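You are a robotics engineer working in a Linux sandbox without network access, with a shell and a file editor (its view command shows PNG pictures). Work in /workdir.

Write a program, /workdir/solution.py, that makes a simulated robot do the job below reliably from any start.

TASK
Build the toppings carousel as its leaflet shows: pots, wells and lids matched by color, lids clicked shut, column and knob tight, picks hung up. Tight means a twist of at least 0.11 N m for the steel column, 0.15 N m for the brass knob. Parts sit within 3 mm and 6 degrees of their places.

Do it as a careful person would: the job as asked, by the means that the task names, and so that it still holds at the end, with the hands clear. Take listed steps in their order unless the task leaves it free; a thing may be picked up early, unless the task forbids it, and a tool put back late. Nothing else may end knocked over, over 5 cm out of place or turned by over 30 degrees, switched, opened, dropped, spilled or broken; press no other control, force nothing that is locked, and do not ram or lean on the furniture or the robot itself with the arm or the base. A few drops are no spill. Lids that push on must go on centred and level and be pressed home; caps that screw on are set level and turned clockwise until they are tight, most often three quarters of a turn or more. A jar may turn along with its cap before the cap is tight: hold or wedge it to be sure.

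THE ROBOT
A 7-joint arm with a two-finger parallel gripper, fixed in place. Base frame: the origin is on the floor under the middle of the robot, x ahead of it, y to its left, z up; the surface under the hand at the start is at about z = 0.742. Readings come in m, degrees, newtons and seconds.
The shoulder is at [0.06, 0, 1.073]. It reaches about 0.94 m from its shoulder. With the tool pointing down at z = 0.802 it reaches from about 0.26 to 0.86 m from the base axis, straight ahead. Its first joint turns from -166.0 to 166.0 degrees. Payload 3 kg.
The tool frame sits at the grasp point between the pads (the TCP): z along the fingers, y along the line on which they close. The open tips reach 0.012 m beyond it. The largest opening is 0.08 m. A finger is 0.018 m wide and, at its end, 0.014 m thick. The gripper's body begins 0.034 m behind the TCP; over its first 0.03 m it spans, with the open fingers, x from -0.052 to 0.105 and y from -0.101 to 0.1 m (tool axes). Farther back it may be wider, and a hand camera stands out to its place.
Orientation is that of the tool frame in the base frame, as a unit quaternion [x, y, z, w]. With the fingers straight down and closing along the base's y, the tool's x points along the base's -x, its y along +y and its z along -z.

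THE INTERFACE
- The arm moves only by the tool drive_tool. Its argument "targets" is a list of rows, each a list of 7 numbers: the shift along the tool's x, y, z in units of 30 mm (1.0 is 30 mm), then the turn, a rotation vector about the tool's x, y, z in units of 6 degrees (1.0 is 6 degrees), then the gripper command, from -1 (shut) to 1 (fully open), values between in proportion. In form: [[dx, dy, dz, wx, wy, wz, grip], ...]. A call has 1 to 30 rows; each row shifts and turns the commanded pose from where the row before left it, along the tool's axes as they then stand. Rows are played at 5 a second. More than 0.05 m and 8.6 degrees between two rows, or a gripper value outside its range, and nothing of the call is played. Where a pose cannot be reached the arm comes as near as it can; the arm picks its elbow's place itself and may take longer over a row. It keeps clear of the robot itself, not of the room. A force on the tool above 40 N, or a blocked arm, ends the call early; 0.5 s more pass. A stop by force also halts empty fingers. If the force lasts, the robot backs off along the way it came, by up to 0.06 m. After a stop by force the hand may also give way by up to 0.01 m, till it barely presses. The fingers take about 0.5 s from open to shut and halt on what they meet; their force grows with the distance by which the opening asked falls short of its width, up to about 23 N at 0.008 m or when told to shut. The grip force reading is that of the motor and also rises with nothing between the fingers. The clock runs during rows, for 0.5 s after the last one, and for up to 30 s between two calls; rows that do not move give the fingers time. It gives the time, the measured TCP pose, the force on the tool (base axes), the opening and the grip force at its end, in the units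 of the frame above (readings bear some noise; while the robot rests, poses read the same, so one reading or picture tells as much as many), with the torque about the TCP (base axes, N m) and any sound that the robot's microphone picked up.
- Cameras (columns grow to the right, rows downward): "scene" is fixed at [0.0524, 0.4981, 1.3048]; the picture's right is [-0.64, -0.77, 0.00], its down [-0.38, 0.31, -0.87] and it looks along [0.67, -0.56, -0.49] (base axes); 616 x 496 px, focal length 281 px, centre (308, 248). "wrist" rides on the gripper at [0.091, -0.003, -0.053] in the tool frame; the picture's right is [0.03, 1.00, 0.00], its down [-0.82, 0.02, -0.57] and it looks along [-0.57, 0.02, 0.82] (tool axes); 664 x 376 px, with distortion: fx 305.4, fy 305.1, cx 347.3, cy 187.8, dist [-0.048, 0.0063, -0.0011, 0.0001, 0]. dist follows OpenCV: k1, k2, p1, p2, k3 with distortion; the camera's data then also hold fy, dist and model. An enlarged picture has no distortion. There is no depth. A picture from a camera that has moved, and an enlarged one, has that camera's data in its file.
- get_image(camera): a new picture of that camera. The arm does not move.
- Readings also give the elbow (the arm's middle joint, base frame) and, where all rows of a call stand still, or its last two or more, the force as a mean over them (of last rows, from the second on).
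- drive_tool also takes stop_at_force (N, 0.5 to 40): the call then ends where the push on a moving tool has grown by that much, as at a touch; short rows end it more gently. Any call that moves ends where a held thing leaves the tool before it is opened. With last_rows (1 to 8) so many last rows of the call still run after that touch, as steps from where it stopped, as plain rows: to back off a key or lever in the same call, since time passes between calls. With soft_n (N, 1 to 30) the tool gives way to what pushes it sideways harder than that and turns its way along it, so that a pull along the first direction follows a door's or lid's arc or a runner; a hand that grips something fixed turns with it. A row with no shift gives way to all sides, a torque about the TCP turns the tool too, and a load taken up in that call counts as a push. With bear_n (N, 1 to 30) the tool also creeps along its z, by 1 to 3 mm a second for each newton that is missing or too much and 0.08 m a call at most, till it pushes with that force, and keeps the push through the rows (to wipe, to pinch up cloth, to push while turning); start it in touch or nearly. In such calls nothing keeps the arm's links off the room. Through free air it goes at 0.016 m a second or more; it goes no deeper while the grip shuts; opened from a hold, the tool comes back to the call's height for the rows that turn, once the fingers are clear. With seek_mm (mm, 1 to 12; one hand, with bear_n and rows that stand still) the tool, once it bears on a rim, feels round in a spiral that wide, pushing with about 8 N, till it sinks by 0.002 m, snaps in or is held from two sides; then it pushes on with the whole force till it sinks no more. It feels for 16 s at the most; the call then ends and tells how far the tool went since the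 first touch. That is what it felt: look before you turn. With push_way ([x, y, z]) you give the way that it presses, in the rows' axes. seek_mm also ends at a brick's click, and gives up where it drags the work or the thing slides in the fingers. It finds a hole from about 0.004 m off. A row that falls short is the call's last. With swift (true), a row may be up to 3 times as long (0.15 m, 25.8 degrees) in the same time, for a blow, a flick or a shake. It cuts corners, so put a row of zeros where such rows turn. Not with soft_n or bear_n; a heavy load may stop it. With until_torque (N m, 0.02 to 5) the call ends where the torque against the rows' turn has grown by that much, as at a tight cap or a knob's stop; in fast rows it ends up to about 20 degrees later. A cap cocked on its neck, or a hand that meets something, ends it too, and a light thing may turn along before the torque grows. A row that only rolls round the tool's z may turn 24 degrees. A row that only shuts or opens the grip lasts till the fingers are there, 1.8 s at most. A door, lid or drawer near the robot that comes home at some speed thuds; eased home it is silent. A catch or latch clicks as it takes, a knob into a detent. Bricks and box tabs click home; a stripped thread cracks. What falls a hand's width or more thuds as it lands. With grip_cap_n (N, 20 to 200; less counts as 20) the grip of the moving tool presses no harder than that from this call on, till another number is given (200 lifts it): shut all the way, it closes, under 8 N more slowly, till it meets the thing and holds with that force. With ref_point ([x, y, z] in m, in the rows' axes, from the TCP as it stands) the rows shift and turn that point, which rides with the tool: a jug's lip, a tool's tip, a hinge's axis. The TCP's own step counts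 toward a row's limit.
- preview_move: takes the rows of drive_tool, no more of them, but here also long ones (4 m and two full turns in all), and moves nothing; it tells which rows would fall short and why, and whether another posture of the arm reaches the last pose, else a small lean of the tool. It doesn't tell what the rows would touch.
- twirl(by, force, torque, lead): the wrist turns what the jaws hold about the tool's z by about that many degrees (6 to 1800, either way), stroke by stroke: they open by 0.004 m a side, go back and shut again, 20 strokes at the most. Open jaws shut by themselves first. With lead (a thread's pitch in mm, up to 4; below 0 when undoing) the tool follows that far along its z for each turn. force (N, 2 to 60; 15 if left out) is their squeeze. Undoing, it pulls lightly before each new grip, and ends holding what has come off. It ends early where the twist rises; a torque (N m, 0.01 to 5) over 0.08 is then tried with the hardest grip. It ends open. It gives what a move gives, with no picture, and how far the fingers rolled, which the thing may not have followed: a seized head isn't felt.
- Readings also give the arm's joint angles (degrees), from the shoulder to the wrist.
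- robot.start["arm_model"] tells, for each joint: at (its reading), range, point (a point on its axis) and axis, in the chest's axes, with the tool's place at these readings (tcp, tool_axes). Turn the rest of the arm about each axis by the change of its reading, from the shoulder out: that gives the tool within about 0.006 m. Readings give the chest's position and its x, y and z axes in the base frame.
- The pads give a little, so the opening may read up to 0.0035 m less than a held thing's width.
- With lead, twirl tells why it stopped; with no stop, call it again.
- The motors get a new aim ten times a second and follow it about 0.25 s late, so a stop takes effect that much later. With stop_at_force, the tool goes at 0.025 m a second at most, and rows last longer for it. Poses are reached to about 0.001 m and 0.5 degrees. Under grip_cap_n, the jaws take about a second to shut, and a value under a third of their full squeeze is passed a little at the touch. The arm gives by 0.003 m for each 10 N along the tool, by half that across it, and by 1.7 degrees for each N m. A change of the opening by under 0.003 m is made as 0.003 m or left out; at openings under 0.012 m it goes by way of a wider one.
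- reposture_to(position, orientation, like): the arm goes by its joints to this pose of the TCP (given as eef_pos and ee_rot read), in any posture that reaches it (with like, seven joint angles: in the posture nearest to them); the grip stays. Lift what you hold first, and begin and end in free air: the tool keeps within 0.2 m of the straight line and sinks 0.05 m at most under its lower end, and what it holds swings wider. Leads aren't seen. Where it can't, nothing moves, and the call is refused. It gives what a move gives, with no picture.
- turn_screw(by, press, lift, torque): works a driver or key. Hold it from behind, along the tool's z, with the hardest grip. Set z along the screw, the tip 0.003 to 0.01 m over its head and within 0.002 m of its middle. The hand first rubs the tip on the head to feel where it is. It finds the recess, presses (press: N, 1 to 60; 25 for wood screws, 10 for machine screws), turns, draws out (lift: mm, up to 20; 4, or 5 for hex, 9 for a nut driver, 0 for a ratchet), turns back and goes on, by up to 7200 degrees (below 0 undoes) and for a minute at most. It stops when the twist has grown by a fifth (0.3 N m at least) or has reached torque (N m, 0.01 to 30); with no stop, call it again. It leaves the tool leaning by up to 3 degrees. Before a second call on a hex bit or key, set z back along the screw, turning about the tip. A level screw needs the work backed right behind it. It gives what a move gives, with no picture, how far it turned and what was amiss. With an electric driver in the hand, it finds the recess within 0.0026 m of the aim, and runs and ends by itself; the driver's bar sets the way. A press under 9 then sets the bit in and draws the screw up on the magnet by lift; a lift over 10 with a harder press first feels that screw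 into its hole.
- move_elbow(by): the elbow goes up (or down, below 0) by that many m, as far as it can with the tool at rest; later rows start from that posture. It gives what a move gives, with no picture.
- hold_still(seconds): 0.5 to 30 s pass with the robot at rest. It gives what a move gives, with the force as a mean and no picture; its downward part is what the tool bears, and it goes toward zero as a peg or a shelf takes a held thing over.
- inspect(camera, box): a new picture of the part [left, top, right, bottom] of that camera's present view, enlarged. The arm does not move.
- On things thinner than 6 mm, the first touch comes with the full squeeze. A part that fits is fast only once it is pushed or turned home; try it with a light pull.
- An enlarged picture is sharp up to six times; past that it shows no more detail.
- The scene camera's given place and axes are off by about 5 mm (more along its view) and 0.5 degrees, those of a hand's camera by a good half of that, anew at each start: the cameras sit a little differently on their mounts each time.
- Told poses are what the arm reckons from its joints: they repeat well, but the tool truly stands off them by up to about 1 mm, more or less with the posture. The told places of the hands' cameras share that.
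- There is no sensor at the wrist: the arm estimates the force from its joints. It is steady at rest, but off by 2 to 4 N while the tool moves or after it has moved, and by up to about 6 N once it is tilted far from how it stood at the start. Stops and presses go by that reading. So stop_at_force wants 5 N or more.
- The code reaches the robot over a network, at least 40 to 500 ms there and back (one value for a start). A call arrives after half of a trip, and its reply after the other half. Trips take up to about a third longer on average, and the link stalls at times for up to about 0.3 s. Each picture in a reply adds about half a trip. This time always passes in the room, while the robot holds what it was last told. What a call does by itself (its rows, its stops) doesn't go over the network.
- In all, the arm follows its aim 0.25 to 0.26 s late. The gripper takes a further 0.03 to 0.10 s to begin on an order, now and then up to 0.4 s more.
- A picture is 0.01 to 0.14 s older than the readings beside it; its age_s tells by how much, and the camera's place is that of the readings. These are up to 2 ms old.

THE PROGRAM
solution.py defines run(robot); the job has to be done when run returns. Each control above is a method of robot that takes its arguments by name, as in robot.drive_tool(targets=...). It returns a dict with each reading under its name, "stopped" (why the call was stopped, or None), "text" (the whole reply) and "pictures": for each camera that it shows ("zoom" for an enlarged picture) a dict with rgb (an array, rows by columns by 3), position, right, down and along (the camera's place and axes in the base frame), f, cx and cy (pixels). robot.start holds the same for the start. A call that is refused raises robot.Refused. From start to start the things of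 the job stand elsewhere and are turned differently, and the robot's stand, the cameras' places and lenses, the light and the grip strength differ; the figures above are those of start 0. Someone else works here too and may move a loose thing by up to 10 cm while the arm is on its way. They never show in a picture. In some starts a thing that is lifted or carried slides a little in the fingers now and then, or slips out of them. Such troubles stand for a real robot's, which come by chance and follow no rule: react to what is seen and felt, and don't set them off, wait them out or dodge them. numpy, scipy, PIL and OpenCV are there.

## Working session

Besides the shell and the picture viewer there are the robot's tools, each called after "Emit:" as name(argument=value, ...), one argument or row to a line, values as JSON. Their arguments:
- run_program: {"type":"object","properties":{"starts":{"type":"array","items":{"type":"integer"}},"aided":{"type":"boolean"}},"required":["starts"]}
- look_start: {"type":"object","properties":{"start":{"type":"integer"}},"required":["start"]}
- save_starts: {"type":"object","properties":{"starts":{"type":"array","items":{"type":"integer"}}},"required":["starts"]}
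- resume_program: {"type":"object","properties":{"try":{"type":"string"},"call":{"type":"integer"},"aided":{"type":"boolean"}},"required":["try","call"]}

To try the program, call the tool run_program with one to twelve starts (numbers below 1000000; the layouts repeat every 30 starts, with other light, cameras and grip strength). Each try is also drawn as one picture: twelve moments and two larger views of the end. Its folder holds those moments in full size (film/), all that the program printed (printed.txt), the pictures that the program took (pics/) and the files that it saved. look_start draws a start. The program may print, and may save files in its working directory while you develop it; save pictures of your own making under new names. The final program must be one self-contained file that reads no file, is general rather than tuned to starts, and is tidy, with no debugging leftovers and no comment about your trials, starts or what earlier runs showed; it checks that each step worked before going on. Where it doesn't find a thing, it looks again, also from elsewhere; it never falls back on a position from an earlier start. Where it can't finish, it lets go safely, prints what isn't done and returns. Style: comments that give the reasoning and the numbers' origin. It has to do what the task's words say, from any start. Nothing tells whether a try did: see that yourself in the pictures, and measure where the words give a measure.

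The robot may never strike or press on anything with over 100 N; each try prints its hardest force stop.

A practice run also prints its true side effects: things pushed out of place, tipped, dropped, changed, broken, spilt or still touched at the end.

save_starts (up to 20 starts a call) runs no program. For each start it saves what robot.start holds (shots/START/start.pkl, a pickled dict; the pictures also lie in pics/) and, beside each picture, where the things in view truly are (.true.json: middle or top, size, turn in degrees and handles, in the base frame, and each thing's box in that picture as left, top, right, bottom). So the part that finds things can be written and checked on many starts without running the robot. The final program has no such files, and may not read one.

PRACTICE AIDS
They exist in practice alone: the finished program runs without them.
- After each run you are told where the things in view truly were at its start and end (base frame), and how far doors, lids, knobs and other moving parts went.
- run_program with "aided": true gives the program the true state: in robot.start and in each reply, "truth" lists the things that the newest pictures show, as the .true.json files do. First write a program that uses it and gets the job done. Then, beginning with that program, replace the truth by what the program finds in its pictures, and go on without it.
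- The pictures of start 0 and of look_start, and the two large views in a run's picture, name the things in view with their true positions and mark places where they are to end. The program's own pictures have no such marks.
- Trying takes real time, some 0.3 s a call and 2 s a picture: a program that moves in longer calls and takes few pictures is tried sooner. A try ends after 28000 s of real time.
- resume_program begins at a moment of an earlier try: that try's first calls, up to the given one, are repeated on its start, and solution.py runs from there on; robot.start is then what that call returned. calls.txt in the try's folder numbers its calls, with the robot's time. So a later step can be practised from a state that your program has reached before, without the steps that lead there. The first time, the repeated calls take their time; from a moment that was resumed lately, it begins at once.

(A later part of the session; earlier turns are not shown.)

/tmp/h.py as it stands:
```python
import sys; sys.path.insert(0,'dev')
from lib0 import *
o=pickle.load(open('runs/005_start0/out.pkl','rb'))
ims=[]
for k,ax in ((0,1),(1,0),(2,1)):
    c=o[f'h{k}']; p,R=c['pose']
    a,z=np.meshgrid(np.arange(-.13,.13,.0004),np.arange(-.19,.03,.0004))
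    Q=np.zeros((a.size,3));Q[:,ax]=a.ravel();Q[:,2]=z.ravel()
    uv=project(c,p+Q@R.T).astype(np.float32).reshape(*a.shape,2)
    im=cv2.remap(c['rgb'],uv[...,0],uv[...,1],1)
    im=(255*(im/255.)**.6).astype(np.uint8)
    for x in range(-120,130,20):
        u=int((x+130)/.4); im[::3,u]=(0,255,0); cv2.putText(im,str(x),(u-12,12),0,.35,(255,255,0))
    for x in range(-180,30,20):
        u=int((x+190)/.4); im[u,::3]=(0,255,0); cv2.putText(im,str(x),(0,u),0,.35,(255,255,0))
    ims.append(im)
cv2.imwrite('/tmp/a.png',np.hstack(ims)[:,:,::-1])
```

```bash
cd /workdir && ls dev runs | head -100 && cat dev/mk.sh dev/t_log.py dev/sum.py dev/sh.py
```

```text
dev:
cl.sh
h.py
he0.npy
lib0.py
m1.py
m2.py
m3.py
meas.py
mk.sh
mont.py
sh.py
sum.py
t_ident.py
t_log.py
t_survey.py
two.sh

runs:
003_start0
004_start0
005_start0
006_start0
007_start0
008_start0
009_start0
010_start0
011_start37
011_start47
012_start30
012_start31
012_start32
012_start33
012_start34
012_start35
012_start36
012_start38
012_start39
012_start40
012_start41
012_start42
013_start43
013_start44
013_start45
013_start46
013_start47
013_start48
013_start49
013_start50
013_start51
013_start53
013_start55
013_start57
014_start60
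014_start67
# usage: mk.sh [stop name] [extra tail]
cd /workdir; (cat src/p*.py | grep -v '#DEV'; echo "STOP='$1'"; cat dev/t_log.py $2) > solution.py; python3 -c "import solution" && python3 -m pyflakes solution.py 2>/dev/null | head


# ======== DEV logging
import pickle, traceback
np.set_printoptions(precision=1, suppress=True, linewidth=200)
_K={'base':'carousel base','ring':'brass ring','turntable':'bamboo turntable','hanger':'pick hanger','pick':'fruit pick','column':'steel column','knob':'brass knob'}
class D: truth=[]; n=0; t=0; out=[]; views=[]; stop=globals().get('STOP')
def L(*a): D.out.append('%4d '%D.t+' '.join(str(x) for x in a))
def _tru(name,body):
    n=_K.get(kind_of(name)) or name.replace(' pot',' topping pot').replace(' lid',' pot lid')
    c=[t for t in D.truth if t['name']==n]
    if not c: return ''
    t=min(c,key=lambda t:np.linalg.norm(t['centre']-body.middle)); return 'err%s tilt %s/%.1f yaw %s'%((body.middle-t['centre'])*1000,t.get('tilt'),body.tilt,t.get('yaw'))
def _shot(tag,v,b,others=()):
    im=(255*(v.rgb/255.)**.75).astype(np.uint8)
    for p in v.edges(b,others)[1]:
        if abs(p).max()<1e4: cv2.circle(im,(int(p[0]*16),int(p[1]*16)),16,(0,255,0),-1,cv2.LINE_AA,4)
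    D.n+=1; D.views.append(dict(n=D.n,tag=tag,over=cv2.imencode('.jpg',im[::-1,::-1,::-1])[1],raw=cv2.imencode('.jpg',v.rgb,[1,97])[1],told=v.told,axes=v.told_axes,f=v.f,c=v.centre,hand=v.hand,mount=v.camera.mount,white=v.camera.white,body=(b.kind,b.foot,b.axes,b.scale),others=[(o.kind,o.foot,o.axes,o.scale) for o in others])); return '#%d'%D.n
class _R:
    def __init__(s,r): s.r=r; s.start=r.start; s.Refused=r.Refused; s.k=0
    def __getattr__(s,n):
        def f(**k):
            r=getattr(s.r,n)(**k); s.k+=1; D.t=r.get('time_s',D.t)
            if r.get('truth') and n=='inspect': D.truth=r['truth']
            if n not in('inspect','get_image') and (n!='drive_tool' or len(k)>1 or r['stopped'] or r.get('heard')):
                L('   c%d'%s.k,n if n!='drive_tool' else '',{a:b for a,b in k.items() if a not in('targets','position','orientation','like')},'z%.1f w%.1f'%(r['eef_pos'][2]*1000,r['width']*1000),'F',np.array(r['wrist_force']),'tz %.2f'%r['torque'][2],str(r['stopped'] or '')[-34:],r.get('heard') or '',r.get('fingers rolled') or '')
            return r
        return f
def _wrap(cls,n,after):
    f=getattr(cls,n)
    def g(s,*a,**k):
        r=f(s,*a,**k); after(s,r,*a,**k); return r
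    setattr(cls,n,g)
def _v(s,r,*a,**k): D.view=r
_wrap(Arm,'view',_v)
def _s(s,r,name,body,*a,**k):
    o=s.others(name)+([s.load.from_frame(s.arm.tcp,s.arm.axes)] if s.load else []); b=r or body
    L('  sight',name,_shot(name,D.view,b,o),'NONE' if r is None else '','sup %.2f'%D.view.support(b,o),'moved',(b.foot-body.foot)[:2]*1000,_tru(name,b))
_wrap(Bench,'sight',_s)
def _c(s,r,*a):
    L('  load',s.held,_shot('load',D.view,s.load),'SLID %.1f'%(r*1000) if r else '','sup %.2f'%D.view.support(s.load),s.load.foot*1000,'ax %.1f'%np.degrees(np.arctan2(s.load.axis[0],-s.load.axis[2])),'sc %.3f'%(s.load.scale/s.scale),np.array(a[1:]) if a else _tru(s.held,s.load.from_frame(s.arm.tcp,s.arm.axes)))
_wrap(Hands,'check_load',_c); _wrap(Hands,'take',_c)
_wrap(Builder,'missing',lambda s,r,n:L('  missing %.1f'%(r*1000),'off',(s.arm.tcp+s.arm.axes@s.load.foot-s.home(n).foot)[:2]*1000))
_wrap(Bench,'calibrate',lambda s,r:L('cal',s.arm.camera.mount*[1e3,1e3,1e3,1,1,1],'table %.4f scale %.3f'%(s.table,s.scale),_tru('base',s.parts['base'])))
def _sv(s,r,views,names,*a):
    if len(names)<4:
        for n in names:
            L('SURVEY',n,*([s.parts[n].middle*1000,'tilt %.0f'%s.parts[n].tilt,_tru(n,s.parts[n])] if n in s.parts else ['not found']),*[_shot('sv',v,s.parts.get(n,s.parts['base'])) for v in views[:4]])
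_wrap(Bench,'survey',_sv)
class _Stop(Exception): pass
def _m(s,r,name):
    L('DONE',name,'call',s.robot.k,'j',np.array(s.arm.reply['joint angles']).astype(int))
    if name==D.stop: raise _Stop
_wrap(Builder,'mount',_m)
_print=print
def print(*a): L('>>>',*a); _print('%d'%D.t,*a)
_run=run
def run(robot):
    try: _run(_R(robot))
    except _Stop: pass
    except Exception: print(traceback.format_exc()[-700:])
    open('log.txt','w').write('\n'.join(D.out)+'\n'); pickle.dump(D.views,open('views.pkl','wb'))
import sys,glob,re
for d in sorted(x for a in sys.argv[1:] for x in glob.glob(f'/workdir/runs/*{a}*/log.txt')):
    out=[];cur=[]
    for l in open(d):
        w=l.split()
        if len(w)<2: continue
        if w[1]=='missing': cur.append(w[2])
        elif 'SLID' in l: cur.append('S'+w[w.index('SLID')+1])
        elif 'seek_mm' in l: cur.append('seek')
        elif ' twirl ' in l: cur.append('tw')
        elif w[1]=='>>>': cur.append('<%s %s>'%(w[0],' '.join(w[2:]).replace('; trying again','').replace('the ','')[:44]))
        elif w[1]=='NOTE': cur.append(' '.join(w[2:]))
        elif 'NONE' in l: cur.append('none'+re.search('#\d+',l)[0])
        if re.search(r' (snap|thud|crack|click)\w*\s',l) and w[1][0]=='c': cur.append(re.search(r' (snap|thud|crack|click)',l)[1])
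        if w[1]=='DONE': out.append(''.join(x[:3] for x in w[2:w.index('call')])+':'+','.join(cur)); cur=[]
    print(d.split('/')[-2],' | '.join(out+[','.join(cur)]))
import sys,pickle,glob
exec(open('/workdir/dev/h.py').read())
ims=[];nm=[]
for a in sys.argv[1:]:
    if '_' in a: V={v['n']:v for v in pickle.load(open(glob.glob(f'/workdir/runs/*{a}/views.pkl')[-1],'rb'))}; r=a; continue
    for n in (range(int(a.split('-')[0]),int(a.split('-')[-1])+1)):
        ims.append(cv2.imdecode(V[n]['over'],1)[...,::-1]); nm.append(f"{r[-4:]} {n} {V[n]['tag']}")
sheet(ims,4 if len(ims)>6 else 3,(400,227) if len(ims)>6 else (480,272),nm)
```

```bash
cd /workdir && ls runs/014_* && python3 dev/sum.py 014_ | cut -c1-260 | head -120
```

```text
runs/014_start60:
calls.txt
film
film.png
log.txt
pics
printed.txt
solution.py
views.pkl

runs/014_start67:
calls.txt
film
film.png
log.txt
pics
printed.txt
solution.py
views.pkl
014_start60 rin:S0.5,33.4,33.2,seek,10.1 | tur:S0.6,S0.7,S0.6,29.0,-0.2 | col:5.7,tw,tw | redpot:S1.9,0.9 | blupot:S2.7,S1.4,-0.0 | grepot:S1.6,0.2 | yelpot:S1.5,0.3 | purpot:S1.8,S0.4,0.1 | redlid:S1.3,S0.9,S0.4,0.1,snap | blulid:S0.7,0.5,snap | grelid:S0.6,S
014_start67 rin:42.5,42.4,seek,10.7 | tur:-0.1 | col:S0.7,S1.1,S0.8,4.9,tw,tw | redpot:S1.3,-0.6 | blupot:S1.8,-0.6,<452 blue pot does not sit right>,S1.7,S0.7,0.2 | grepot:S1.1,S0.5,S1.0,-0.3 | yelpot:none#65,<554 yellow pot is not where it was>,S1.6,-0.7 | p/workdir/dev/sum.py:13: SyntaxWarning: invalid escape sequence '\d'
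  elif 'NONE' in l: cur.append('none'+re.search('#\d+',l)[0])
```

```bash
cd /workdir && cut -c1-190 runs/014_start67/log.txt | head -75
```

```text
  53 cal [-2.3 -3.1 -2.3  0.1  0.1 -0.4] table 0.7401 scale 0.965 err[0.8 0.4 0.9] tilt 0/0.0 yaw 6.0
 114   sight ring #1  sup 0.97 moved [-0.1 -0.8] err[ 0.4 -0.4  0.9] tilt 0/0.0 yaw 87.0
 118   sight ring #2  sup 0.96 moved [-0.4 -0.3] err[ 0.1 -0.6  0.9] tilt 0/0.0 yaw 87.0
 120    c46  {'stop_at_force': 8} z755.6 w52.0 F [ 1.5 -0.7  1.4] tz -0.03   
 123   load ring #3  sup 0.91 [-1.2 -0.1 15.6] ax 11.6 sc 1.000 [ 11.5 -12. ]
 128   load ring #4  sup 0.91 [-1.2 -0.1 15.6] ax 11.6 sc 1.000 err[-0.8 -0.2  1.4] tilt 0/0.4 yaw 95.0
 128   sight base #5  sup 0.87 moved [-0.2 -0.2] err[0.6 0.2 0.9] tilt 0/0.0 yaw 6.0
 134   load ring #6  sup 0.94 [-1.2 -0.1 15.6] ax 11.6 sc 1.000 err[-0.2  0.2  1.2] tilt 0/0.3 yaw 95.0
 136   load ring #7  sup 0.91 [-1.2 -0.1 15.6] ax 11.6 sc 1.000 err[-0.4  0.4  0.6] tilt 1/0.4 yaw 95.0
 140    c60  {'stop_at_force': 8} z813.6 w37.1 F [-0.7 -0.6 -1.4] tz 0.01 line, as far along as the tool got  
 140   missing 42.5 off [0.3 0.2]
 142    c61  {'stop_at_force': 8} z813.5 w37.1 F [-1.1 -0.7 -0.4] tz 0.01 line, as far along as the tool got  
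 142   missing 42.4 off [0.3 0.2]
 148    c62  {'bear_n': 10, 'seek_mm': 3} z773.1 w37.1 F [0.9 0.  2.6] tz -0.08 anded pose is now the measured one  
 150    c63  {'stop_at_force': 8} z781.8 w37.1 F [-1.  -2.3 -1.7] tz -0.23   
 150   missing 10.7 off [-0.9 -0.3]
 156   sight base #8  sup 0.90 moved [-0.  -0.1] err[0.6 0.1 0.9] tilt 0/0.0 yaw 6.0
 156   sight ring #9  sup 0.98 moved [-0.9 -0.3] err[-0.3 -0.2  1.4] tilt 0/0.0 yaw 95.0
 156 DONE ring call 68 j [ 11  -1   1 145   0  35  -5]
 163   sight turntable #10  sup 0.93 moved [-0.4 -0.4] err[-0.4  2.   0.3] tilt 0/0.0 yaw -53.0
 169   sight turntable #11  sup 0.93 moved [ 0.1 -0.1] err[-0.3  1.9  0.3] tilt 0/0.0 yaw -53.0
 172    c76  {'stop_at_force': 8} z766.6 w41.0 F [ 0.  -2.8  0.2] tz 0.00   
 175   load turntable #12  sup 0.93 [-0.   0.2 26.5] ax -0.1 sc 1.002 [34.2  0. ]
 182   load turntable #13  sup 0.81 [-0.   0.2 26.5] ax -0.1 sc 1.002 err[-0.3  1.3  0.4] tilt 0/0.2 yaw -68.0
 187   load turntable #14  sup 0.86 [-0.   0.2 26.5] ax -0.1 sc 1.002 err[-0.4  1.3  0.8] tilt 0/0.2 yaw -68.0
 191   load turntable #15  sup 0.83 [-0.   0.2 26.5] ax -0.1 sc 1.002 err[-0.5  1.4  1. ] tilt 0/0.2 yaw -68.0
 199    c90  {'stop_at_force': 8} z793.5 w26.8 F [-0.3  0.1  1.5] tz 0.09   
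 200    c91  {'stop_at_force': 8} z793.5 w26.8 F [-1.2 -0.2  2. ] tz 0.09 line, as far along as the tool got  
 200   missing -0.1 off [ 0.1 -0.6]
 206   sight base #16  sup 0.83 moved [-0.1 -0. ] err[0.5 0.1 0.9] tilt 0/0.0 yaw 6.0
 206   sight turntable #17  sup 0.95 moved [ 0.5 -0.4] err[-0.   1.7  0.4] tilt 0/0.0 yaw -68.0
 206 DONE turntable call 96 j [ 10  -4   2 144   0  39  -6]
 212   sight column #18  sup 0.82 moved [-0.1 -0.2] err[0.  0.7 0.7] tilt 0/0.0 yaw 123.0
 218   sight column #19  sup 0.81 moved [-0.5 -0.2] err[-0.4  0.6  0.7] tilt 0/0.0 yaw 123.0
 222    c104  {'stop_at_force': 8} z818.1 w31.8 F [ 0.4 -2.8  2.5] tz 0.12   
 225   load column #20  sup 0.81 [-0.9 -0.2 78.1] ax -0.1 sc 0.993 [20.2  0. ]
 229   load column #21 SLID 0.7 sup 0.89 [-0.9  0.  78.1] ax 0.3 sc 0.993 err[-0.   0.1  0.7] tilt 0/0.3 yaw 128.0
 229   sight base #22  sup 0.73 moved [-0.2 -0. ] err[0.4 0.1 0.9] tilt 0/0.0 yaw 6.0
 234   load column #23  sup 0.85 [-0.9  0.  78.1] ax 0.3 sc 0.993 err[ 0.3  0.2 -0.1] tilt 0/0.1 yaw 128.0
 240   load column #24 SLID 1.1 sup 0.88 [-0.   0.2 78.6] ax 0.1 sc 0.993 err[-0.5  0.2 -0.1] tilt 0/0.3 yaw 128.0
 245   load column #25 SLID 0.8 sup 0.82 [-0.6  0.2 78. ] ax 0.1 sc 0.993 err[-0.7 -0.3  0.1] tilt 0/0.3 yaw 128.0
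 249    c125  {'stop_at_force': 8} z880.9 w16.8 F [-0.5 -1.9  1.7] tz 0.03 line, as far along as the tool got  
 249   missing 4.9 off [-0.4  0.2]
 309    c126 twirl {'by': 1800, 'force': 20, 'torque': 0.2, 'lead': 1} z878.4 w27.9 F [ 0.8 -0.9  0.8] tz 0.01   1020.0
 354    c127 twirl {'by': 1800, 'force': 20, 'torque': 0.2, 'lead': 1} z878.1 w28.1 F [ 0.2 -1.6  0. ] tz -0.11 wrist rose to the torque asked for  455.0
 360   sight turntable #26  sup 0.94 moved [ 0.2 -0. ] err[0.1 1.6 0.4] tilt 0/0.0 yaw -68.0
 360   sight column #27  sup 0.95 moved [ 0.5 -0. ] err[ 0.8  0.1 -0.4] tilt 0/0.0 yaw 88.0
 360 DONE column call 132 j [  4 -11   7 140   1  50 -18]
 369   sight red pot #28  sup 0.95 moved [ 0.6 -0.8] err[ 0.1 -0.2  1.3] tilt 0/0.0 yaw 144.0
 375   sight red pot #29  sup 0.94 moved [-0.3 -0. ] err[-0.1 -0.2  1.3] tilt 0/0.0 yaw 144.0
 378    c140  {'stop_at_force': 8} z771.6 w56.0 F [ 0.4 -1.5  0.3] tz 0.03   
 382   load red pot #30  sup 0.84 [-0.3 -0.3 31.5] ax 0.3 sc 0.997 [121.4   0. ]
 389   load red pot #31 SLID 1.3 sup 0.88 [-1.4 -0.2 31.5] ax 1.3 sc 0.997 err[0.7 0.7 0.8] tilt 0/1.2 yaw 83.0
 389   sight turntable #32  sup 0.95 moved [-0.  -0.1] err[0.  1.5 0.4] tilt 0/0.0 yaw -68.0
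 395   load red pot #33  sup 0.89 [-1.4 -0.2 31.5] ax 1.3 sc 0.997 err[0.5 0.3 0.3] tilt 1/0.0 yaw 83.0
 399   load red pot #34  sup 0.85 [-1.4 -0.2 31.5] ax 1.3 sc 0.997 err[0.2 0.5 1. ] tilt 1/0.0 yaw 83.0
 403    c156  {'stop_at_force': 8} z804.2 w42.3 F [ 1.4 -1.8  2.5] tz 0.01 line, as far along as the tool got  
 403   missing -0.6 off [-0.6  0.2]
 410   sight turntable #35  sup 0.95 moved [0.1 0. ] err[0.2 1.6 0.4] tilt 0/0.0 yaw -68.0
 410   sight red pot #36  sup 0.95 moved [-1.2 -0.9] err[ 0.4 -0.3  1.4] tilt 0/0.0 yaw 83.0
 410 DONE red pot call 161 j [  0 -11   6 150   2  41 -55]
 418   sight blue pot #37  sup 0.96 moved [ 0.2 -0.7] err[-0.1  0.6  1.3] tilt 0/0.0 yaw 153.0
 423   sight blue pot #38  sup 0.91 moved [ 0.2 -0.5] err[0.1 0.1 1.3] tilt 0/0.0 yaw 153.0
 426    c168  {'stop_at_force': 8} z772.6 w56.0 F [ 0.6 -0.6  2.8] tz 0.01   
 430   load blue pot #39  sup 0.92 [-1.2  0.4 32.5] ax 0.3 sc 0.998 [104.1   0. ]
 437   load blue pot #40 SLID 1.8 sup 0.88 [-2.8  0.3 32.9] ax 1.5 sc 0.998 err[-0.1  0.4  0.1] tilt 0/1.2 yaw -178.0
 437   sight turntable #41  sup 0.89 moved [0.1 0.1] err[0.2 1.6 0.4] tilt 0/0.0 yaw -68.0
 440   load blue pot #42  sup 0.89 [-2.8  0.3 32.9] ax 1.5 sc 0.998 err[-0.3  0.2  0.8] tilt 1/0.2 yaw -178.0
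 442   load blue pot #43  sup 0.87 [-2.8  0.3 32.9] ax 1.5 sc 0.998 err[-0.1  0.9  0.3] tilt 1/0.3 yaw -178.0
 446    c179  {'stop_at_force': 8} z805.6 w42.3 F [-0.7 -3.5  1.6] tz 0.06 line, as far along as the tool got  
 446   missing -0.6 off [1.  0.4]
 452   sight turntable #44  sup 0.69 moved [-0.6  0.6] err[0.7 1.2 0.4] tilt 1/0.0 yaw -66.0
 452   sight blue pot #45  sup 0.91 moved [ 0.4 -2.6] err[ 1.8 -0.9  1.4] tilt 1/0.0 yaw -178.0
 452 >>> the blue pot does not sit right; trying again
 459   sight blue pot #46  sup 0.91 moved [ 0.6 -1.9] err[ 1.2 -0.6  0.7] tilt 1/0.0 yaw -178.0
```

```bash
cd /workdir && grep -n "DONE purple lid" runs/014_start67/log.txt; awk '/DONE purple lid/{f=1} f' runs/014_start67/log.txt | cut -c1-190 | head -120
```

```text
203: 915 DONE purple lid call 470 j [ -2  -4  13 138   1  45 -86]
 915 DONE purple lid call 470 j [ -2  -4  13 138   1  45 -86]
 920   sight hanger #136  sup 0.96 moved [-0.8 -1.1] err[-0.3 -0.7  0.9] tilt 0/0.0 yaw 175.0
 926   sight hanger #137  sup 0.94 moved [ 0.1 -0. ] err[-0.3 -0.8  0.9] tilt 0/0.0 yaw 175.0
 929    c478  {'stop_at_force': 8} z759.4 w34.0 F [ 0.1 -1.6  3.4] tz 0.04   
 932   load hanger #138  sup 0.93 [ 0.1 -0.2 19.3] ax -0.3 sc 0.994 [49.7  0. ]
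 937   load hanger #139 SLID 0.6 sup 0.87 [-0.4 -0.1 19. ] ax 0.1 sc 0.994 err[ 0.2 -0.4  0.9] tilt 0/0.2 yaw 162.0
 937   sight column #140  sup 0.88 moved [-0.   0.2] err[ 0.8  0.2 -0.4] tilt 0/0.0 yaw 88.0
 941   load hanger #141 SLID 0.8 sup 0.90 [-0.2  0.  19.5] ax -0.3 sc 0.994 err[-0.2 -0.5  0.5] tilt 1/0.2 yaw 162.0
 946   load hanger #142 SLID 0.6 sup 0.90 [-0.3 -0.2 19.8] ax 0.3 sc 0.994 err[-0.1 -0.1  0.5] tilt 0/0.6 yaw 162.0
 951   load hanger #143 SLID 0.5 sup 0.87 [-0.5  0.1 19.5] ax 0.1 sc 0.994 err[-0.3  0.1  1.5] tilt 1/0.3 yaw 162.0
 954    c498  {'stop_at_force': 8} z924.7 w18.9 F [ 0.8 -0.6  1.1] tz -0.18 line, as far along as the tool got  
 954   missing 24.6 off [-0.4  0.7]
 959    c499  {'stop_at_force': 8} z900.7 w18.9 F [0.7 0.  1.4] tz 0.04 line, as far along as the tool got  
 959   missing 0.6 off [-0.4  0.4]
 966   sight turntable #144  sup 0.91 moved [-0.1 -0. ] err[-0.4  1.6  0.4] tilt 0/0.0 yaw -66.0
 966   sight hanger #145  sup 0.96 moved [-0.4  0.5] err[0.5 0.7 0.3] tilt 0/0.0 yaw 161.0
 966 DONE hanger call 504 j [ -8 -14  18 137   5  56 -30]
 974   sight knob #146  sup 0.94 moved [-0.7 -0.8] err[ 0.1 -0.3  0.7] tilt 0/0.0 yaw 134.0
 979   sight knob #147  sup 0.95 moved [0.3 0. ] err[ 0.4 -0.3  0.7] tilt 0/0.0 yaw 134.0
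 982    c512  {'stop_at_force': 8} z753.5 w35.9 F [-0.1 -1.3  1.9] tz -0.06   
 986   load knob #148  sup 0.91 [-0.9  0.1 13.6] ax 0.1 sc 0.992 [57.2  0. ]
 991   load knob #149 SLID 1.2 sup 0.92 [-2.   0.1 13.7] ax 0.7 sc 0.992 err[0.8 0.9 0.4] tilt 0/0.7 yaw 115.0
 991   sight column #150  sup 0.43 moved [ 0.6 -2.6] err[ 1.4 -2.4 -0.4] tilt 0/0.0 yaw 88.0
 997   load knob #151 SLID 0.5 sup 0.89 [-2.   0.2 14.2] ax 0.8 sc 0.992 err[0.7 0.8 0.6] tilt 1/0.1 yaw 115.0
1002   load knob #152  sup 0.91 [-2.   0.2 14.2] ax 0.8 sc 0.992 err[0.9 0.7 0.1] tilt 1/0.1 yaw 115.0
1005    c529  {'stop_at_force': 8} z919.7 w21.8 F [ 0.9 -0.2  2.5] tz -0.02 line, as far along as the tool got  
1005   missing 9.5 off [0.4 0.3]
1007    c530  {'stop_at_force': 8} z919.7 w21.8 F [ 0.3 -0.7  2.8] tz -0.02 line, as far along as the tool got  
1007   missing 9.5 off [0.3 0.3]
1020    c531  {'bear_n': 10, 'seek_mm': 3} z916.3 w21.8 F [0.1 3.6 2.2] tz 0.01 anded pose is now the measured one  
1022    c532  {'stop_at_force': 8} z915.9 w21.8 F [-2.4  0.6  2.2] tz 0.04 line, as far along as the tool got  
1022   missing 5.7 off [0.  2.8]
1082    c533 twirl {'by': 1800, 'force': 20, 'torque': 0.2, 'lead': 1} z914.3 w34.5 F [ 0.1 -1.3  0.8] tz -0.11   1020.0
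1150    c534 twirl {'by': 1800, 'force': 20, 'torque': 0.2, 'lead': 1} z912.4 w34.5 F [ 0.2 -1.1 -1. ] tz -0.14   1080.0
1175    c535 twirl {'by': 1800, 'force': 20, 'torque': 0.2, 'lead': 1} z911.9 w34.7 F [ 2.8  2.  -0.7] tz -0.02 wrist rose to the torque asked for  125.0
1181   sight turntable #153  sup 0.88 moved [ 0.3 -0. ] err[-0.1  1.6  0.4] tilt 0/0.0 yaw -66.0
1181   sight knob #154  sup 0.93 moved [-0.4  2.4] err[-0.   1.   0.6] tilt 0/0.0 yaw 45.0
1181 DONE knob call 540 j [  7 -15   6 136   2  59   2]
1189   sight first pick #155  sup 0.99 moved [-0.   0.1] err[0.7 0.8 0.5] tilt 0/0.0 yaw -145.0
1192   sight first pick #156  sup 0.97 moved [-0. -0.] err[0.7 0.7 0.5] tilt 0/0.0 yaw -145.0
1195    c545  {'stop_at_force': 8} z815.8 w25.6 F [ 1.3 -0.8  1. ] tz -0.07   
1199   load first pick #157  sup 0.30 [-34.5  -0.1  61.5] ax 30.0 sc 0.999 [ 24.2 -30. ]
1204   load first pick #158  sup 0.77 [-34.5  -0.1  61.5] ax 30.0 sc 0.999 err[ 0.1  0.1 -0. ] tilt 0/0.3 yaw 135.0
1204   sight hanger #159  sup 0.96 moved [0.1 2.5] err[0.1 0.6 0.3] tilt 0/0.0 yaw 161.0
1208   load first pick #160  sup 0.61 [-34.5  -0.1  61.5] ax 30.0 sc 0.999 err[0.9 0.6 0.5] tilt 0/0.2 yaw 135.0
1213   load first pick #161  sup 0.70 [-34.5  -0.1  61.5] ax 30.0 sc 0.999 err[0.2 0.1 0.5] tilt 0/0.3 yaw 136.0
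1220    c560  {'stop_at_force': 8} z925.5 w11.7 F [ 2.3 -0.5  1.8] tz 0.09 line, as far along as the tool got  
1220   missing 16.9 off [0.2 0.2]
1222    c561  {'stop_at_force': 8} z923.7 w11.7 F [ 1.4 -2.9  0.9] tz 0.03 line, as far along as the tool got  
1222   missing 15.1 off [ 0.7 -0.5]
1232    c562  {'bear_n': 10, 'seek_mm': 3} z908.6 w11.7 F [ 1.6 -1.1  1.3] tz 0.10 anded pose is now the measured one  
1234    c563  {'stop_at_force': 8} z908.4 w11.7 F [ 3.1 -0.9  1.5] tz 0.12 line, as far along as the tool got  
1234   missing -0.2 off [-1.8 -3.9]
1240   sight turntable #162  sup 0.88 moved [-1.3 -1.1] err[-0.3  2.5  0.4] tilt 0/0.0 yaw -68.0
1240   sight first pick #163  sup 0.76 moved [-2.3 -3.3] err[-0.2  1.2  0.1] tilt 0/0.0 yaw 136.0
1240 >>> the first pick does not sit right; trying again
1246   sight first pick #164  sup 0.92 moved [0.1 0.1] err[ 0.2  0.6 -0.1] tilt 0/0.3 yaw 136.0
1252   sight first pick #165  sup 0.62 moved [-0.1 -0.1] err[ 0.1  0.5 -0.1] tilt 0/0.3 yaw 136.0
1255    c577  {'stop_at_force': 8} z907.3 w25.3 F [1.8 0.1 2.3] tz 0.07   
1259   load first pick #166  sup 0.42 [ 0.7  0.8 69.6] ax -0.5 sc 1.002 [298.7   0. ]
1262   load first pick #167 SLID 0.6 sup 0.81 [ 0.2  0.7 69.2] ax -0.0 sc 1.002 err[ 1.2 -0.3  1. ] tilt 0/0.4 yaw 147.0
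1262   sight hanger #168  sup 0.93 moved [-1.4 -1.8] err[-0.3  0.8  0.3] tilt 0/0.0 yaw 159.0
1266   load first pick #169  sup 0.77 [ 0.2  0.7 69.2] ax -0.0 sc 1.002 err[1.3 0.3 1.2] tilt 1/0.2 yaw 147.0
1269   load first pick #170  sup 0.69 [ 0.2  0.7 69.2] ax -0.0 sc 1.002 err[1.5 0.5 0.4] tilt 1/0.2 yaw 147.0
1276    c590  {'stop_at_force': 8} z914.3 w11.9 F [ 0.7 -0.7  1.1] tz 0.04   
1279    c591  {'stop_at_force': 8} z907.5 w11.9 F [-0.4  0.2  1.1] tz 0.00 line, as far along as the tool got  
1279   missing 0.1 off [-0.1  0.6]
1285   sight turntable #171  sup 0.89 moved [-0.2 -0.2] err[-0.5  2.3  0.4] tilt 0/0.0 yaw -68.0
1285   sight first pick #172  sup 0.73 moved [-0.6  0.6] err[0.5 1.  0.1] tilt 0/0.0 yaw 146.0
1285 DONE first pick call 596 j [ 13  -5   4 129   0  55  66]
1294   sight second pick #173  sup 0.99 moved [-0.3  0.1] err[0.8 0.8 0.5] tilt 0/0.0 yaw -13.0
1300   sight second pick #174  sup 0.96 moved [ 0.  -0.3] err[0.8 0.5 0.5] tilt 0/0.0 yaw -13.0
1303    c604  {'stop_at_force': 8} z816.4 w25.4 F [2.3 0.7 0.4] tz -0.04   
1308   load second pick #175  sup 0.30 [-35.1   0.1  61.4] ax 30.0 sc 1.000 [ 20.8 -30. ]
1313   load second pick #176  sup 0.67 [-35.1   0.1  61.4] ax 30.0 sc 1.000 err[0.2 0.5 0. ] tilt 0/0.2 yaw 41.0
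1313   sight hanger #177  sup 0.87 moved [ 0.1 -0.1] err[-0.2  0.7  0.3] tilt 0/0.0 yaw 159.0
1316   load second pick #178 SLID 1.0 sup 0.82 [-34.5   0.   60.6] ax 30.2 sc 1.000 err[0.1 0.4 1.6] tilt 0/0.1 yaw 41.0
1321   load second pick #179  sup 0.69 [-34.5   0.   60.6] ax 30.2 sc 1.000 err[-0.4  0.5  1.4] tilt 0/0.1 yaw 41.0
1328    c618  {'stop_at_force': 8} z923.6 w11.7 F [-2.1  0.   1.5] tz -0.14 line, as far along as the tool got  
1328   missing 15.8 off [-0.   0.1]
1330    c619  {'stop_at_force': 8} z923.6 w11.7 F [-1.4  0.6  1.2] tz -0.18 line, as far along as the tool got  
1330   missing 15.8 off [0.3 0.2]
1338    c620  {'bear_n': 10, 'seek_mm': 3} z908.7 w11.7 F [0.2 1.1 1.7] tz -0.03 anded pose is now the measured one  
1340    c621  {'stop_at_force': 8} z908.6 w11.7 F [ 1.1 -1.2  2. ] tz -0.25 line, as far along as the tool got  
1340   missing 0.8 off [-0.8  0.5]
1346   sight turntable #180  sup 0.92 moved [ 0.4 -0.6] err[-0.1  1.7  0.4] tilt 0/0.0 yaw -68.0
1346   sight second pick #181  sup 0.76 moved [-0.8  1.4] err[0.6 0.9 0.1] tilt 0/0.0 yaw 41.0
1346 DONE second pick call 626 j [  3  -6   4 131   0  55 -66]
1354   sight third pick #182  sup 0.96 moved [-0.  -0.5] err[1.3 0.  0.5] tilt 0/0.0 yaw -137.0
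1360   sight third pick #183  sup 0.98 moved [0.6 0.2] err[1.8 0.2 0.5] tilt 0/0.0 yaw -137.0
1363    c634  {'stop_at_force': 8} z814.3 w25.7 F [-0.6  0.1  2.3] tz 0.03   
1367   load third pick #184  sup 0.45 [14.   0.1 67.7] ax -12.0 sc 1.004 [17.5 12. ]
1372   load third pick #185  sup 0.81 [14.   0.1 67.7] ax -12.0 sc 1.004 err[1.3 0.7 0.4] tilt 0/0.2 yaw -141.0
1372   sight hanger #186  sup 0.88 moved [-0.3 -0.5] err[0.5 0.2 0.3] tilt 0/0.0 yaw 159.0
1375   load third pick #187  sup 0.67 [14.   0.1 67.7] ax -12.0 sc 1.004 err[1.5 0.7 0.9] tilt 0/0.2 yaw -142.0
1378   load third pick #188  sup 0.76 [14.   0.1 67.7] ax -12.0 sc 1.004 err[1.1 0.7 0.7] tilt 0/0.5 yaw -141.0
1385    c646  {'stop_at_force': 8} z913.8 w11.9 F [1.7 0.1 0.5] tz -0.04   
1388    c647  {'stop_at_force': 8} z906.9 w11.9 F [-0.3 -0.4  1.3] tz -0.06 line, as far along as the tool got  
1388   missing -0.3 off [0.8 0.1]
1394   sight turntable #189  sup 0.88 moved [-0.   0.1] err[-0.1  1.8  0.4] tilt 0/0.0 yaw -68.0
1394   sight third pick #190  sup 0.99 moved [0.1 0.3] err[0.7 1.2 0.1] tilt 0/0.0 yaw -141.0
1394 DONE third pick call 652 j [ 12 -17   0 142   0  54   0]
1394 >>> The carousel is built.
```

View /workdir/runs/014_start67/film.png

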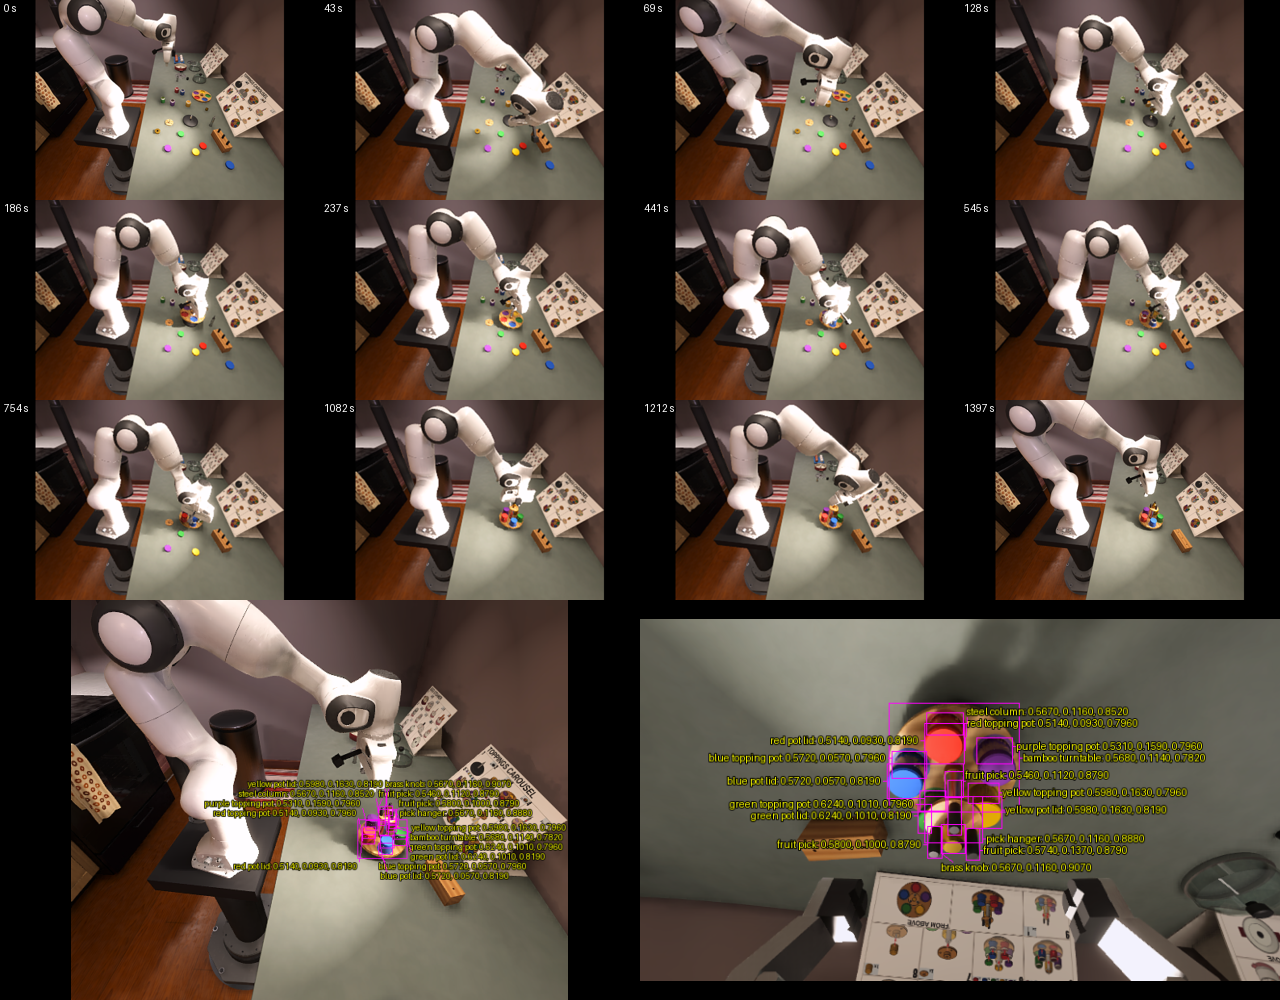

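```bash
cd /workdir && head -42 runs/014_start60/log.txt | cut -c1-170; echo ...; awk '/DONE purple lid/{f=1} f' runs/014_start60/log.txt | cut -c1-170 | head -50; grep -n "seek" runs/014_start60/calls.txt | cut -c1-900 | head -3
```

```text
  44 cal [-0.1 -1.2 -1.   0.2 -0.2  0.1] table 0.7425 scale 0.942 err[ 0.4 -0.   0.5] tilt 0/0.0 yaw -80.0
 100   sight ring #1  sup 0.96 moved [-0.5  0. ] err[-0.5  0.2  1.1] tilt 0/0.0 yaw 169.0
 104   sight ring #2  sup 0.94 moved [-0.1  0.2] err[-0.6  0.4  1.1] tilt 0/0.0 yaw 169.0
 105    c48  {'stop_at_force': 8} z755.4 w52.0 F [1.8 0.2 0. ] tz -0.01   
 108   load ring #3  sup 0.96 [ 1.3  0.2 12.9] ax -0.1 sc 0.986 [-18.   0.]
 113   load ring #4  sup 0.86 [ 1.3  0.2 12.9] ax -0.1 sc 0.986 err[-0.3 -0.2  0.6] tilt 0/0.6 yaw -156.0
 113   sight base #5  sup 0.87 moved [0.1 0.2] err[0.5 0.2 0.5] tilt 0/0.0 yaw -80.0
 117   load ring #6  sup 0.87 [ 1.3  0.2 12.9] ax -0.1 sc 0.986 err[-1.1 -0.2  0.8] tilt 0/0.1 yaw -156.0
 121   load ring #7 SLID 0.5 sup 0.94 [ 0.9  0.4 12.9] ax -0.0 sc 0.986 err[-0.6  0.   0.6] tilt 0/0.3 yaw -156.0
 122   load ring #8  sup 0.93 [ 0.9  0.4 12.9] ax -0.0 sc 0.986 err[-0.6  0.1  0.9] tilt 1/0.4 yaw -156.0
 126    c68  {'stop_at_force': 8} z803.9 w37.0 F [0.6 0.5 1.9] tz -0.08 line, as far along as the tool got  
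 126   missing 33.4 off [-0.6 -0.2]
 128    c69  {'stop_at_force': 8} z803.7 w36.8 F [0.9 0.3 1.5] tz -0.08 line, as far along as the tool got  
 128   missing 33.2 off [-0.6 -0.2]
 132    c70  {'bear_n': 10, 'seek_mm': 3} z774.0 w36.3 F [0.5 0.7 2. ] tz -0.05 anded pose is now the measured one  
 133    c71  {'stop_at_force': 8} z780.6 w36.3 F [2.3 1.2 0.8] tz -0.15   
 133   missing 10.1 off [-1.8 -0.6]
 138   sight base #9  sup 0.89 moved [ 0.2 -0.2] err[0.7 0.  0.5] tilt 0/0.0 yaw -80.0
 138   sight ring #10  sup 0.94 moved [-0.8 -0.5] err[-0.1  0.5  1.2] tilt 0/0.0 yaw -149.0
 138 DONE ring call 76 j [  7  -5   0 147   0  37  -9]
 142   sight hanger #11  sup 0.90 moved [-0.8  0.3] err[0.4 0.5 1. ] tilt 0/0.0 yaw 35.0
 144   sight hanger #12  sup 0.90 moved [-0.1 -0.1] err[0.3 0.4 1. ] tilt 0/0.0 yaw 35.0
 145    c81  {'stop_at_force': 8} z761.3 w33.3 F [ 0.2 -0.2  0.4] tz -0.04   
 148   load hanger #13  sup 0.87 [ 0.3  0.3 18.9] ax -0.4 sc 0.987 [7.1 0. ]
 150   load hanger #14  sup 0.83 [ 0.3  0.3 18.9] ax -0.4 sc 0.987 err[-0.4  0.3  1.1] tilt 0/0.3 yaw 23.0
 153    c88  {'stop_at_force': 6} z761.4 w17.8 F [ 1.7 -0.1  1.1] tz 0.04 line, as far along as the tool got  
 161   sight turntable #15  sup 0.93 moved [-0.7  0.1] err[0.  0.4 0.3] tilt 0/0.0 yaw -78.0
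 166   sight turntable #16  sup 0.96 moved [-0.  -0.1] err[0.  0.3 0.3] tilt 0/0.0 yaw -78.0
 167    c98  {'stop_at_force': 8} z768.6 w40.8 F [ 1.4  0.4 -0.3] tz -0.02   
 170   load turntable #17  sup 0.95 [-0.1  0.1 26.2] ax -0.1 sc 0.997 [28.  0.]
 176   load turntable #18 SLID 0.6 sup 0.87 [ 0.1  0.2 26.5] ax -0.3 sc 0.997 err[0.2 0.7 0.8] tilt 0/0.2 yaw -84.0
 179   load turntable #19 SLID 0.7 sup 0.88 [-0.2  0.3 25.9] ax -0.3 sc 0.997 err[0.2 0.7 0.5] tilt 0/0.2 yaw -84.0
 181   load turntable #20 SLID 0.6 sup 0.89 [ 0.   0.4 26.3] ax -0.3 sc 0.997 err[0.3 1.  0.9] tilt 0/0.3 yaw -85.0
 183   load turntable #21  sup 0.84 [ 0.   0.4 26.3] ax -0.3 sc 0.997 err[-0.1  1.3  0.3] tilt 0/0.2 yaw -84.0
 187    c115  {'stop_at_force': 8} z824.2 w25.1 F [ 1.5 -0.1 -0.5] tz -0.09 line, as far along as the tool got  
 187   missing 29.0 off [-0.2  0.1]
 192    c116  {'stop_at_force': 8} z795.0 w25.1 F [1.2 1.4 0.1] tz 0.00 line, as far along as the tool got  
 192   missing -0.2 off [-0.1  0.1]
 197   sight base #22  sup 0.65 moved [-0.2 -0.4] err[ 0.5 -0.4  0.5] tilt 0/0.0 yaw -80.0
 197   sight turntable #23  sup 0.95 moved [0.7 0.1] err[1.2 0.7 0.7] tilt 0/0.0 yaw -85.0
 197 DONE turntable call 121 j [  5  -7   1 146   0  41 -15]
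 202   sight column #24  sup 0.83 moved [-0.7  0.6] err[-0.2  0.6  0.8] tilt 0/0.0 yaw 98.0
...
 694 DONE purple lid call 440 j [  -9    0   24  130    0   48 -129]
 700   sight hanger #126  sup 0.96 moved [ 1.  -0.2] err[ 0.8 -0.2  1. ] tilt 0/0.3 yaw 23.0
 704   sight hanger #127  sup 0.93 moved [-0.3 -0.2] err[ 0.4 -0.5  1. ] tilt 0/0.3 yaw 23.0
 706    c448  {'stop_at_force': 8} z760.9 w33.3 F [ 0.5 -0.8 -0.4] tz -0.03   
 708   load hanger #128  sup 0.96 [ 0.6  0.  18.7] ax 0.0 sc 0.992 [119.4   0. ]
 712   load hanger #129  sup 0.91 [ 0.6  0.  18.7] ax 0.0 sc 0.992 err[ 0.3 -0.1  1. ] tilt 0/0.1 yaw 46.0
 712   sight column #130  sup 0.76 moved [-0.7  0.6] err[ 0.1  0.  -0.7] tilt 0/0.0 yaw -140.0
 716   load hanger #131  sup 0.91 [ 0.6  0.  18.7] ax 0.0 sc 0.992 err[ 0.3 -1.1  0.7] tilt 0/0.1 yaw 46.0
 719   load hanger #132  sup 0.91 [ 0.6  0.  18.7] ax 0.0 sc 0.992 err[ 0.9 -1.   0.9] tilt 0/0.1 yaw 46.0
 724    c464  {'stop_at_force': 8} z898.9 w18.9 F [ 1.1 -1.6 -0.1] tz -0.06 line, as far along as the tool got  
 724   missing 0.7 off [ 0.4 -0. ]
 729   sight turntable #133  sup 0.84 moved [0.2 0.1] err[1.1 0.6 0.7] tilt 0/0.0 yaw -84.0
 729   sight hanger #134  sup 0.96 moved [0.5 0.7] err[0.6 0.7 0.1] tilt 0/0.0 yaw 46.0
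 729 DONE hanger call 469 j [ -10   -2   18  123    1   58 -135]
 734   sight knob #135  sup 0.94 moved [-0.3 -0.3] err[ 1.1 -0.5  0.8] tilt 0/0.0 yaw 54.0
 738   sight knob #136  sup 0.92 moved [0.  0.1] err[ 1.1 -0.4  0.8] tilt 0/0.0 yaw 54.0
 740    c477  {'stop_at_force': 8} z755.6 w35.4 F [ 1.  -0.6 -1.5] tz -0.03   
 743   load knob #137  sup 0.89 [-0.1 -0.2 13.1] ax -0.1 sc 0.994 [167.4   0. ]
 747   load knob #138 SLID 0.7 sup 0.96 [-0.5 -0.2 13. ] ax 2.4 sc 0.994 err[ 0.6 -0.5  0.8] tilt 0/2.6 yaw 41.0
 747   sight column #139 NONE sup 0.64 moved [0. 0.] err[ 0.1  0.  -0.7] tilt 0/0.0 yaw -140.0
 747 >>> the column is not where it was; trying again
 751   load knob #140  sup 0.95 [-0.5 -0.2 13. ] ax 2.4 sc 0.994 err[ 0.4 -0.2  1.4] tilt 2/0.3 yaw 46.0
 751   sight column #141  sup 0.49 moved [ 1.5 -3. ] err[ 1.7 -3.  -0.7] tilt 0/0.0 yaw -140.0
 754   load knob #142  sup 0.96 [-0.5 -0.2 13. ] ax 2.4 sc 0.994 err[ 0.8 -0.5  1.7] tilt 2/0.1 yaw 47.0
 755   load knob #143  sup 0.93 [-0.5 -0.2 13. ] ax 2.4 sc 0.994 err[0.8 0.  1.4] tilt 2/0.1 yaw 47.0
 757    c495  {'stop_at_force': 8} z918.6 w21.8 F [ 0.6  0.3 -0.4] tz 0.10 line, as far along as the tool got  
 757   missing 11.0 off [0.1 0.5]
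 759    c496  {'stop_at_force': 8} z918.6 w21.8 F [0.6 0.8 0.2] tz 0.05 line, as far along as the tool got  
 759   missing 11.0 off [0.2 0.6]
 776    c497  {'bear_n': 10, 'seek_mm': 3} z915.3 w21.8 F [7.2 5.1 6.5] tz -0.03   
 777    c498  {'stop_at_force': 8} z914.9 w21.8 F [ 4.7  3.1 -1.4] tz -0.10 line, as far along as the tool got  
 777   missing 7.3 off [-2.4  2.8]
 780   load knob #144 SLID 1.4 sup 0.96 [-1.4 -0.2 12.5] ax 6.2 sc 0.994 err[1.1 0.2 1.7] tilt 2/3.8 yaw 46.0
 780   sight column #145  sup 0.88 moved [-6.6  2.5] err[ 0.1  0.4 -0.7] tilt 0/0.0 yaw -139.0
 783   load knob #146  sup 0.84 [-1.4 -0.2 12.5] ax 6.2 sc 0.994 err[0.3 0.4 1.4] tilt 3/0.2 yaw 46.0
 787   load knob #147  sup 0.88 [-1.4 -0.2 12.5] ax 6.2 sc 0.994 err[0.6 0.3 1.6] tilt 3/0.2 yaw 45.0
 789    c512  {'stop_at_force': 8} z915.0 w21.8 F [ 2.5 -0.5  0.9] tz -0.07 line, as far along as the tool got  
 789   missing 7.8 off [ 0.1 -0.1]
 790    c513  {'stop_at_force': 8} z915.0 w21.8 F [ 2.3 -0.9  1.5] tz -0.07 line, as far along as the tool got  
 790   missing 7.8 off [ 0.1 -0. ]
 808    c514  {'bear_n': 10, 'seek_mm': 3} z915.0 w21.8 F [-4.6  2.2  8. ] tz -0.12   
 809    c515  {'stop_at_force': 8} z914.5 w21.8 F [-1.4 -0.1  2.2] tz -0.17 line, as far along as the tool got  
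 809   missing 7.3 off [-0.1 -0.8]
 812   load knob #148 SLID 2.6 sup 0.94 [-2.8 -0.2 11.3] ax 12.5 sc 0.994 err[ 1.2 -0.5  1.6] tilt 4/6.6 yaw 44.0
 812   sight column #149  sup 0.45 moved [-1.  -0.6] err[ 3.1  0.9 -0.7] tilt 0/0.0 yaw -137.0
 816   load knob #150  sup 0.94 [-2.8 -0.2 11.3] ax 12.5 sc 0.994 err[ 0.8 -0.1  1.6] tilt 2/0.2 yaw 44.0
 817   load knob #151  sup 0.91 [-2.8 -0.2 11.3] ax 12.5 sc 0.994 err[ 0.8 -0.3  1.9] tilt 3/0.3 yaw 44.0
 818    c526  {'stop_at_force': 8} z918.0 w21.8 F [ 1.8 -0.4  1. ] tz -0.21 line, as far along as the tool got  
 818   missing 11.7 off [0.  0.6]
 820    c527  {'stop_at_force': 8} z918.0 w21.8 F [ 1.7 -0.1  2.3] tz -0.17 line, as far along as the tool got  
```

```bash
cd /workdir && python3 dev/sh.py 014_start67 7 24 33 141 152 161 && cat dev/h.py | head -40
```

```text
"""offline harness"""
import glob,pickle,time,sys
for f in sorted(glob.glob('/workdir/src/p*.py')): exec(compile(open(f).read(),f,'exec'))
np.set_printoptions(precision=2,suppress=True,linewidth=170)
KIND={'carousel base':'base','brass ring':'ring','bamboo turntable':'turntable','pick hanger':'hanger','fruit pick':'pick','steel column':'column','brass knob':'knob'}
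def truth_bodies(T):
    tt=[t for t in T if t['name']=='bamboo turntable'][0]; s=tt['size'][0]/.18
    out={};B=[t for t in T if t['name']=='carousel base'][0]; zs=[]
    for t in T:
        n=t['name']; k=KIND.get(n); name=k
        if n.endswith('topping pot'): k='pot'; name=n.split()[0]+' pot'
        if n.endswith('pot lid'): k='lid'; name=n.split()[0]+' lid'
        if not k: continue
        if k=='column' and max(t['size'])<.095: continue
        if k=='pick': name='pick %d'%sum(q.startswith('pick') for q in out)
        ax=turned(UP*(t['yaw']-90)); out[name]=Body(k,np.array(t['centre'])-UP*SHAPES[k].height*s/2,ax,s)
        if k!='pick': zs.append(out[name].foot[2])
    return out,s,np.median(zs)
def load(n):
    o=pickle.load(open(f'/workdir/data/s{n}.pkl','rb')); mount=Camera()
    V={k:View(p,mount,p['hand']) for k,p in o.items() if isinstance(p,dict) and 'hand' in p}
    c=V['first'].blurred[:250,150:500].reshape(-1,3); mount.white=np.median(c/c[:,1:2],0)
    return o,V,mount,*truth_bodies(o['truth'])
ALL=[int(f[-6:-4]) for f in sorted(glob.glob('/workdir/data/s*.pkl'))]
def draw(v,bodies,others=(),col=(0,255,0),k=1):
    im=cv2.resize((255*(v.rgb/255.)**.75).astype(np.uint8),None,fx=k,fy=k)
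    for b in bodies:
        for p in v.edges(b,others)[1]:
            if abs(p).max()<1e4: cv2.circle(im,tuple(int(x) for x in ((p+.5)*k-.5)*16),10,col,-1,cv2.LINE_AA,4)
    return np.ascontiguousarray(im[::-1,::-1])
def sheet(ims,cols,size,names=None,f='/tmp/a.png'):
    o=[]
    for i,im in enumerate(ims):
        k=min(size[0]/im.shape[1],size[1]/im.shape[0]); im=cv2.resize(im,None,fx=k,fy=k,interpolation=cv2.INTER_AREA); c=np.zeros((size[1],size[0],3),np.uint8); im=im[:size[1],:size[0]]; c[:im.shape[0],:im.shape[1]]=im
        if names: cv2.putText(c,str(names[i]),(3,12),0,.42,(255,255,0),1)
        o.append(c)
    while len(o)%cols: o.append(o[0]*0)
    cv2.imwrite(f,np.vstack([np.hstack(o[i:i+cols]) for i in range(0,len(o),cols)])[:,:,::-1])
def loadc(n):
    o,V,mount,T,s,z=load(n); m,foot,sc=pickle.load(open('/workdir/data/cal.pkl','rb'))[n]; mount.mount=m
```

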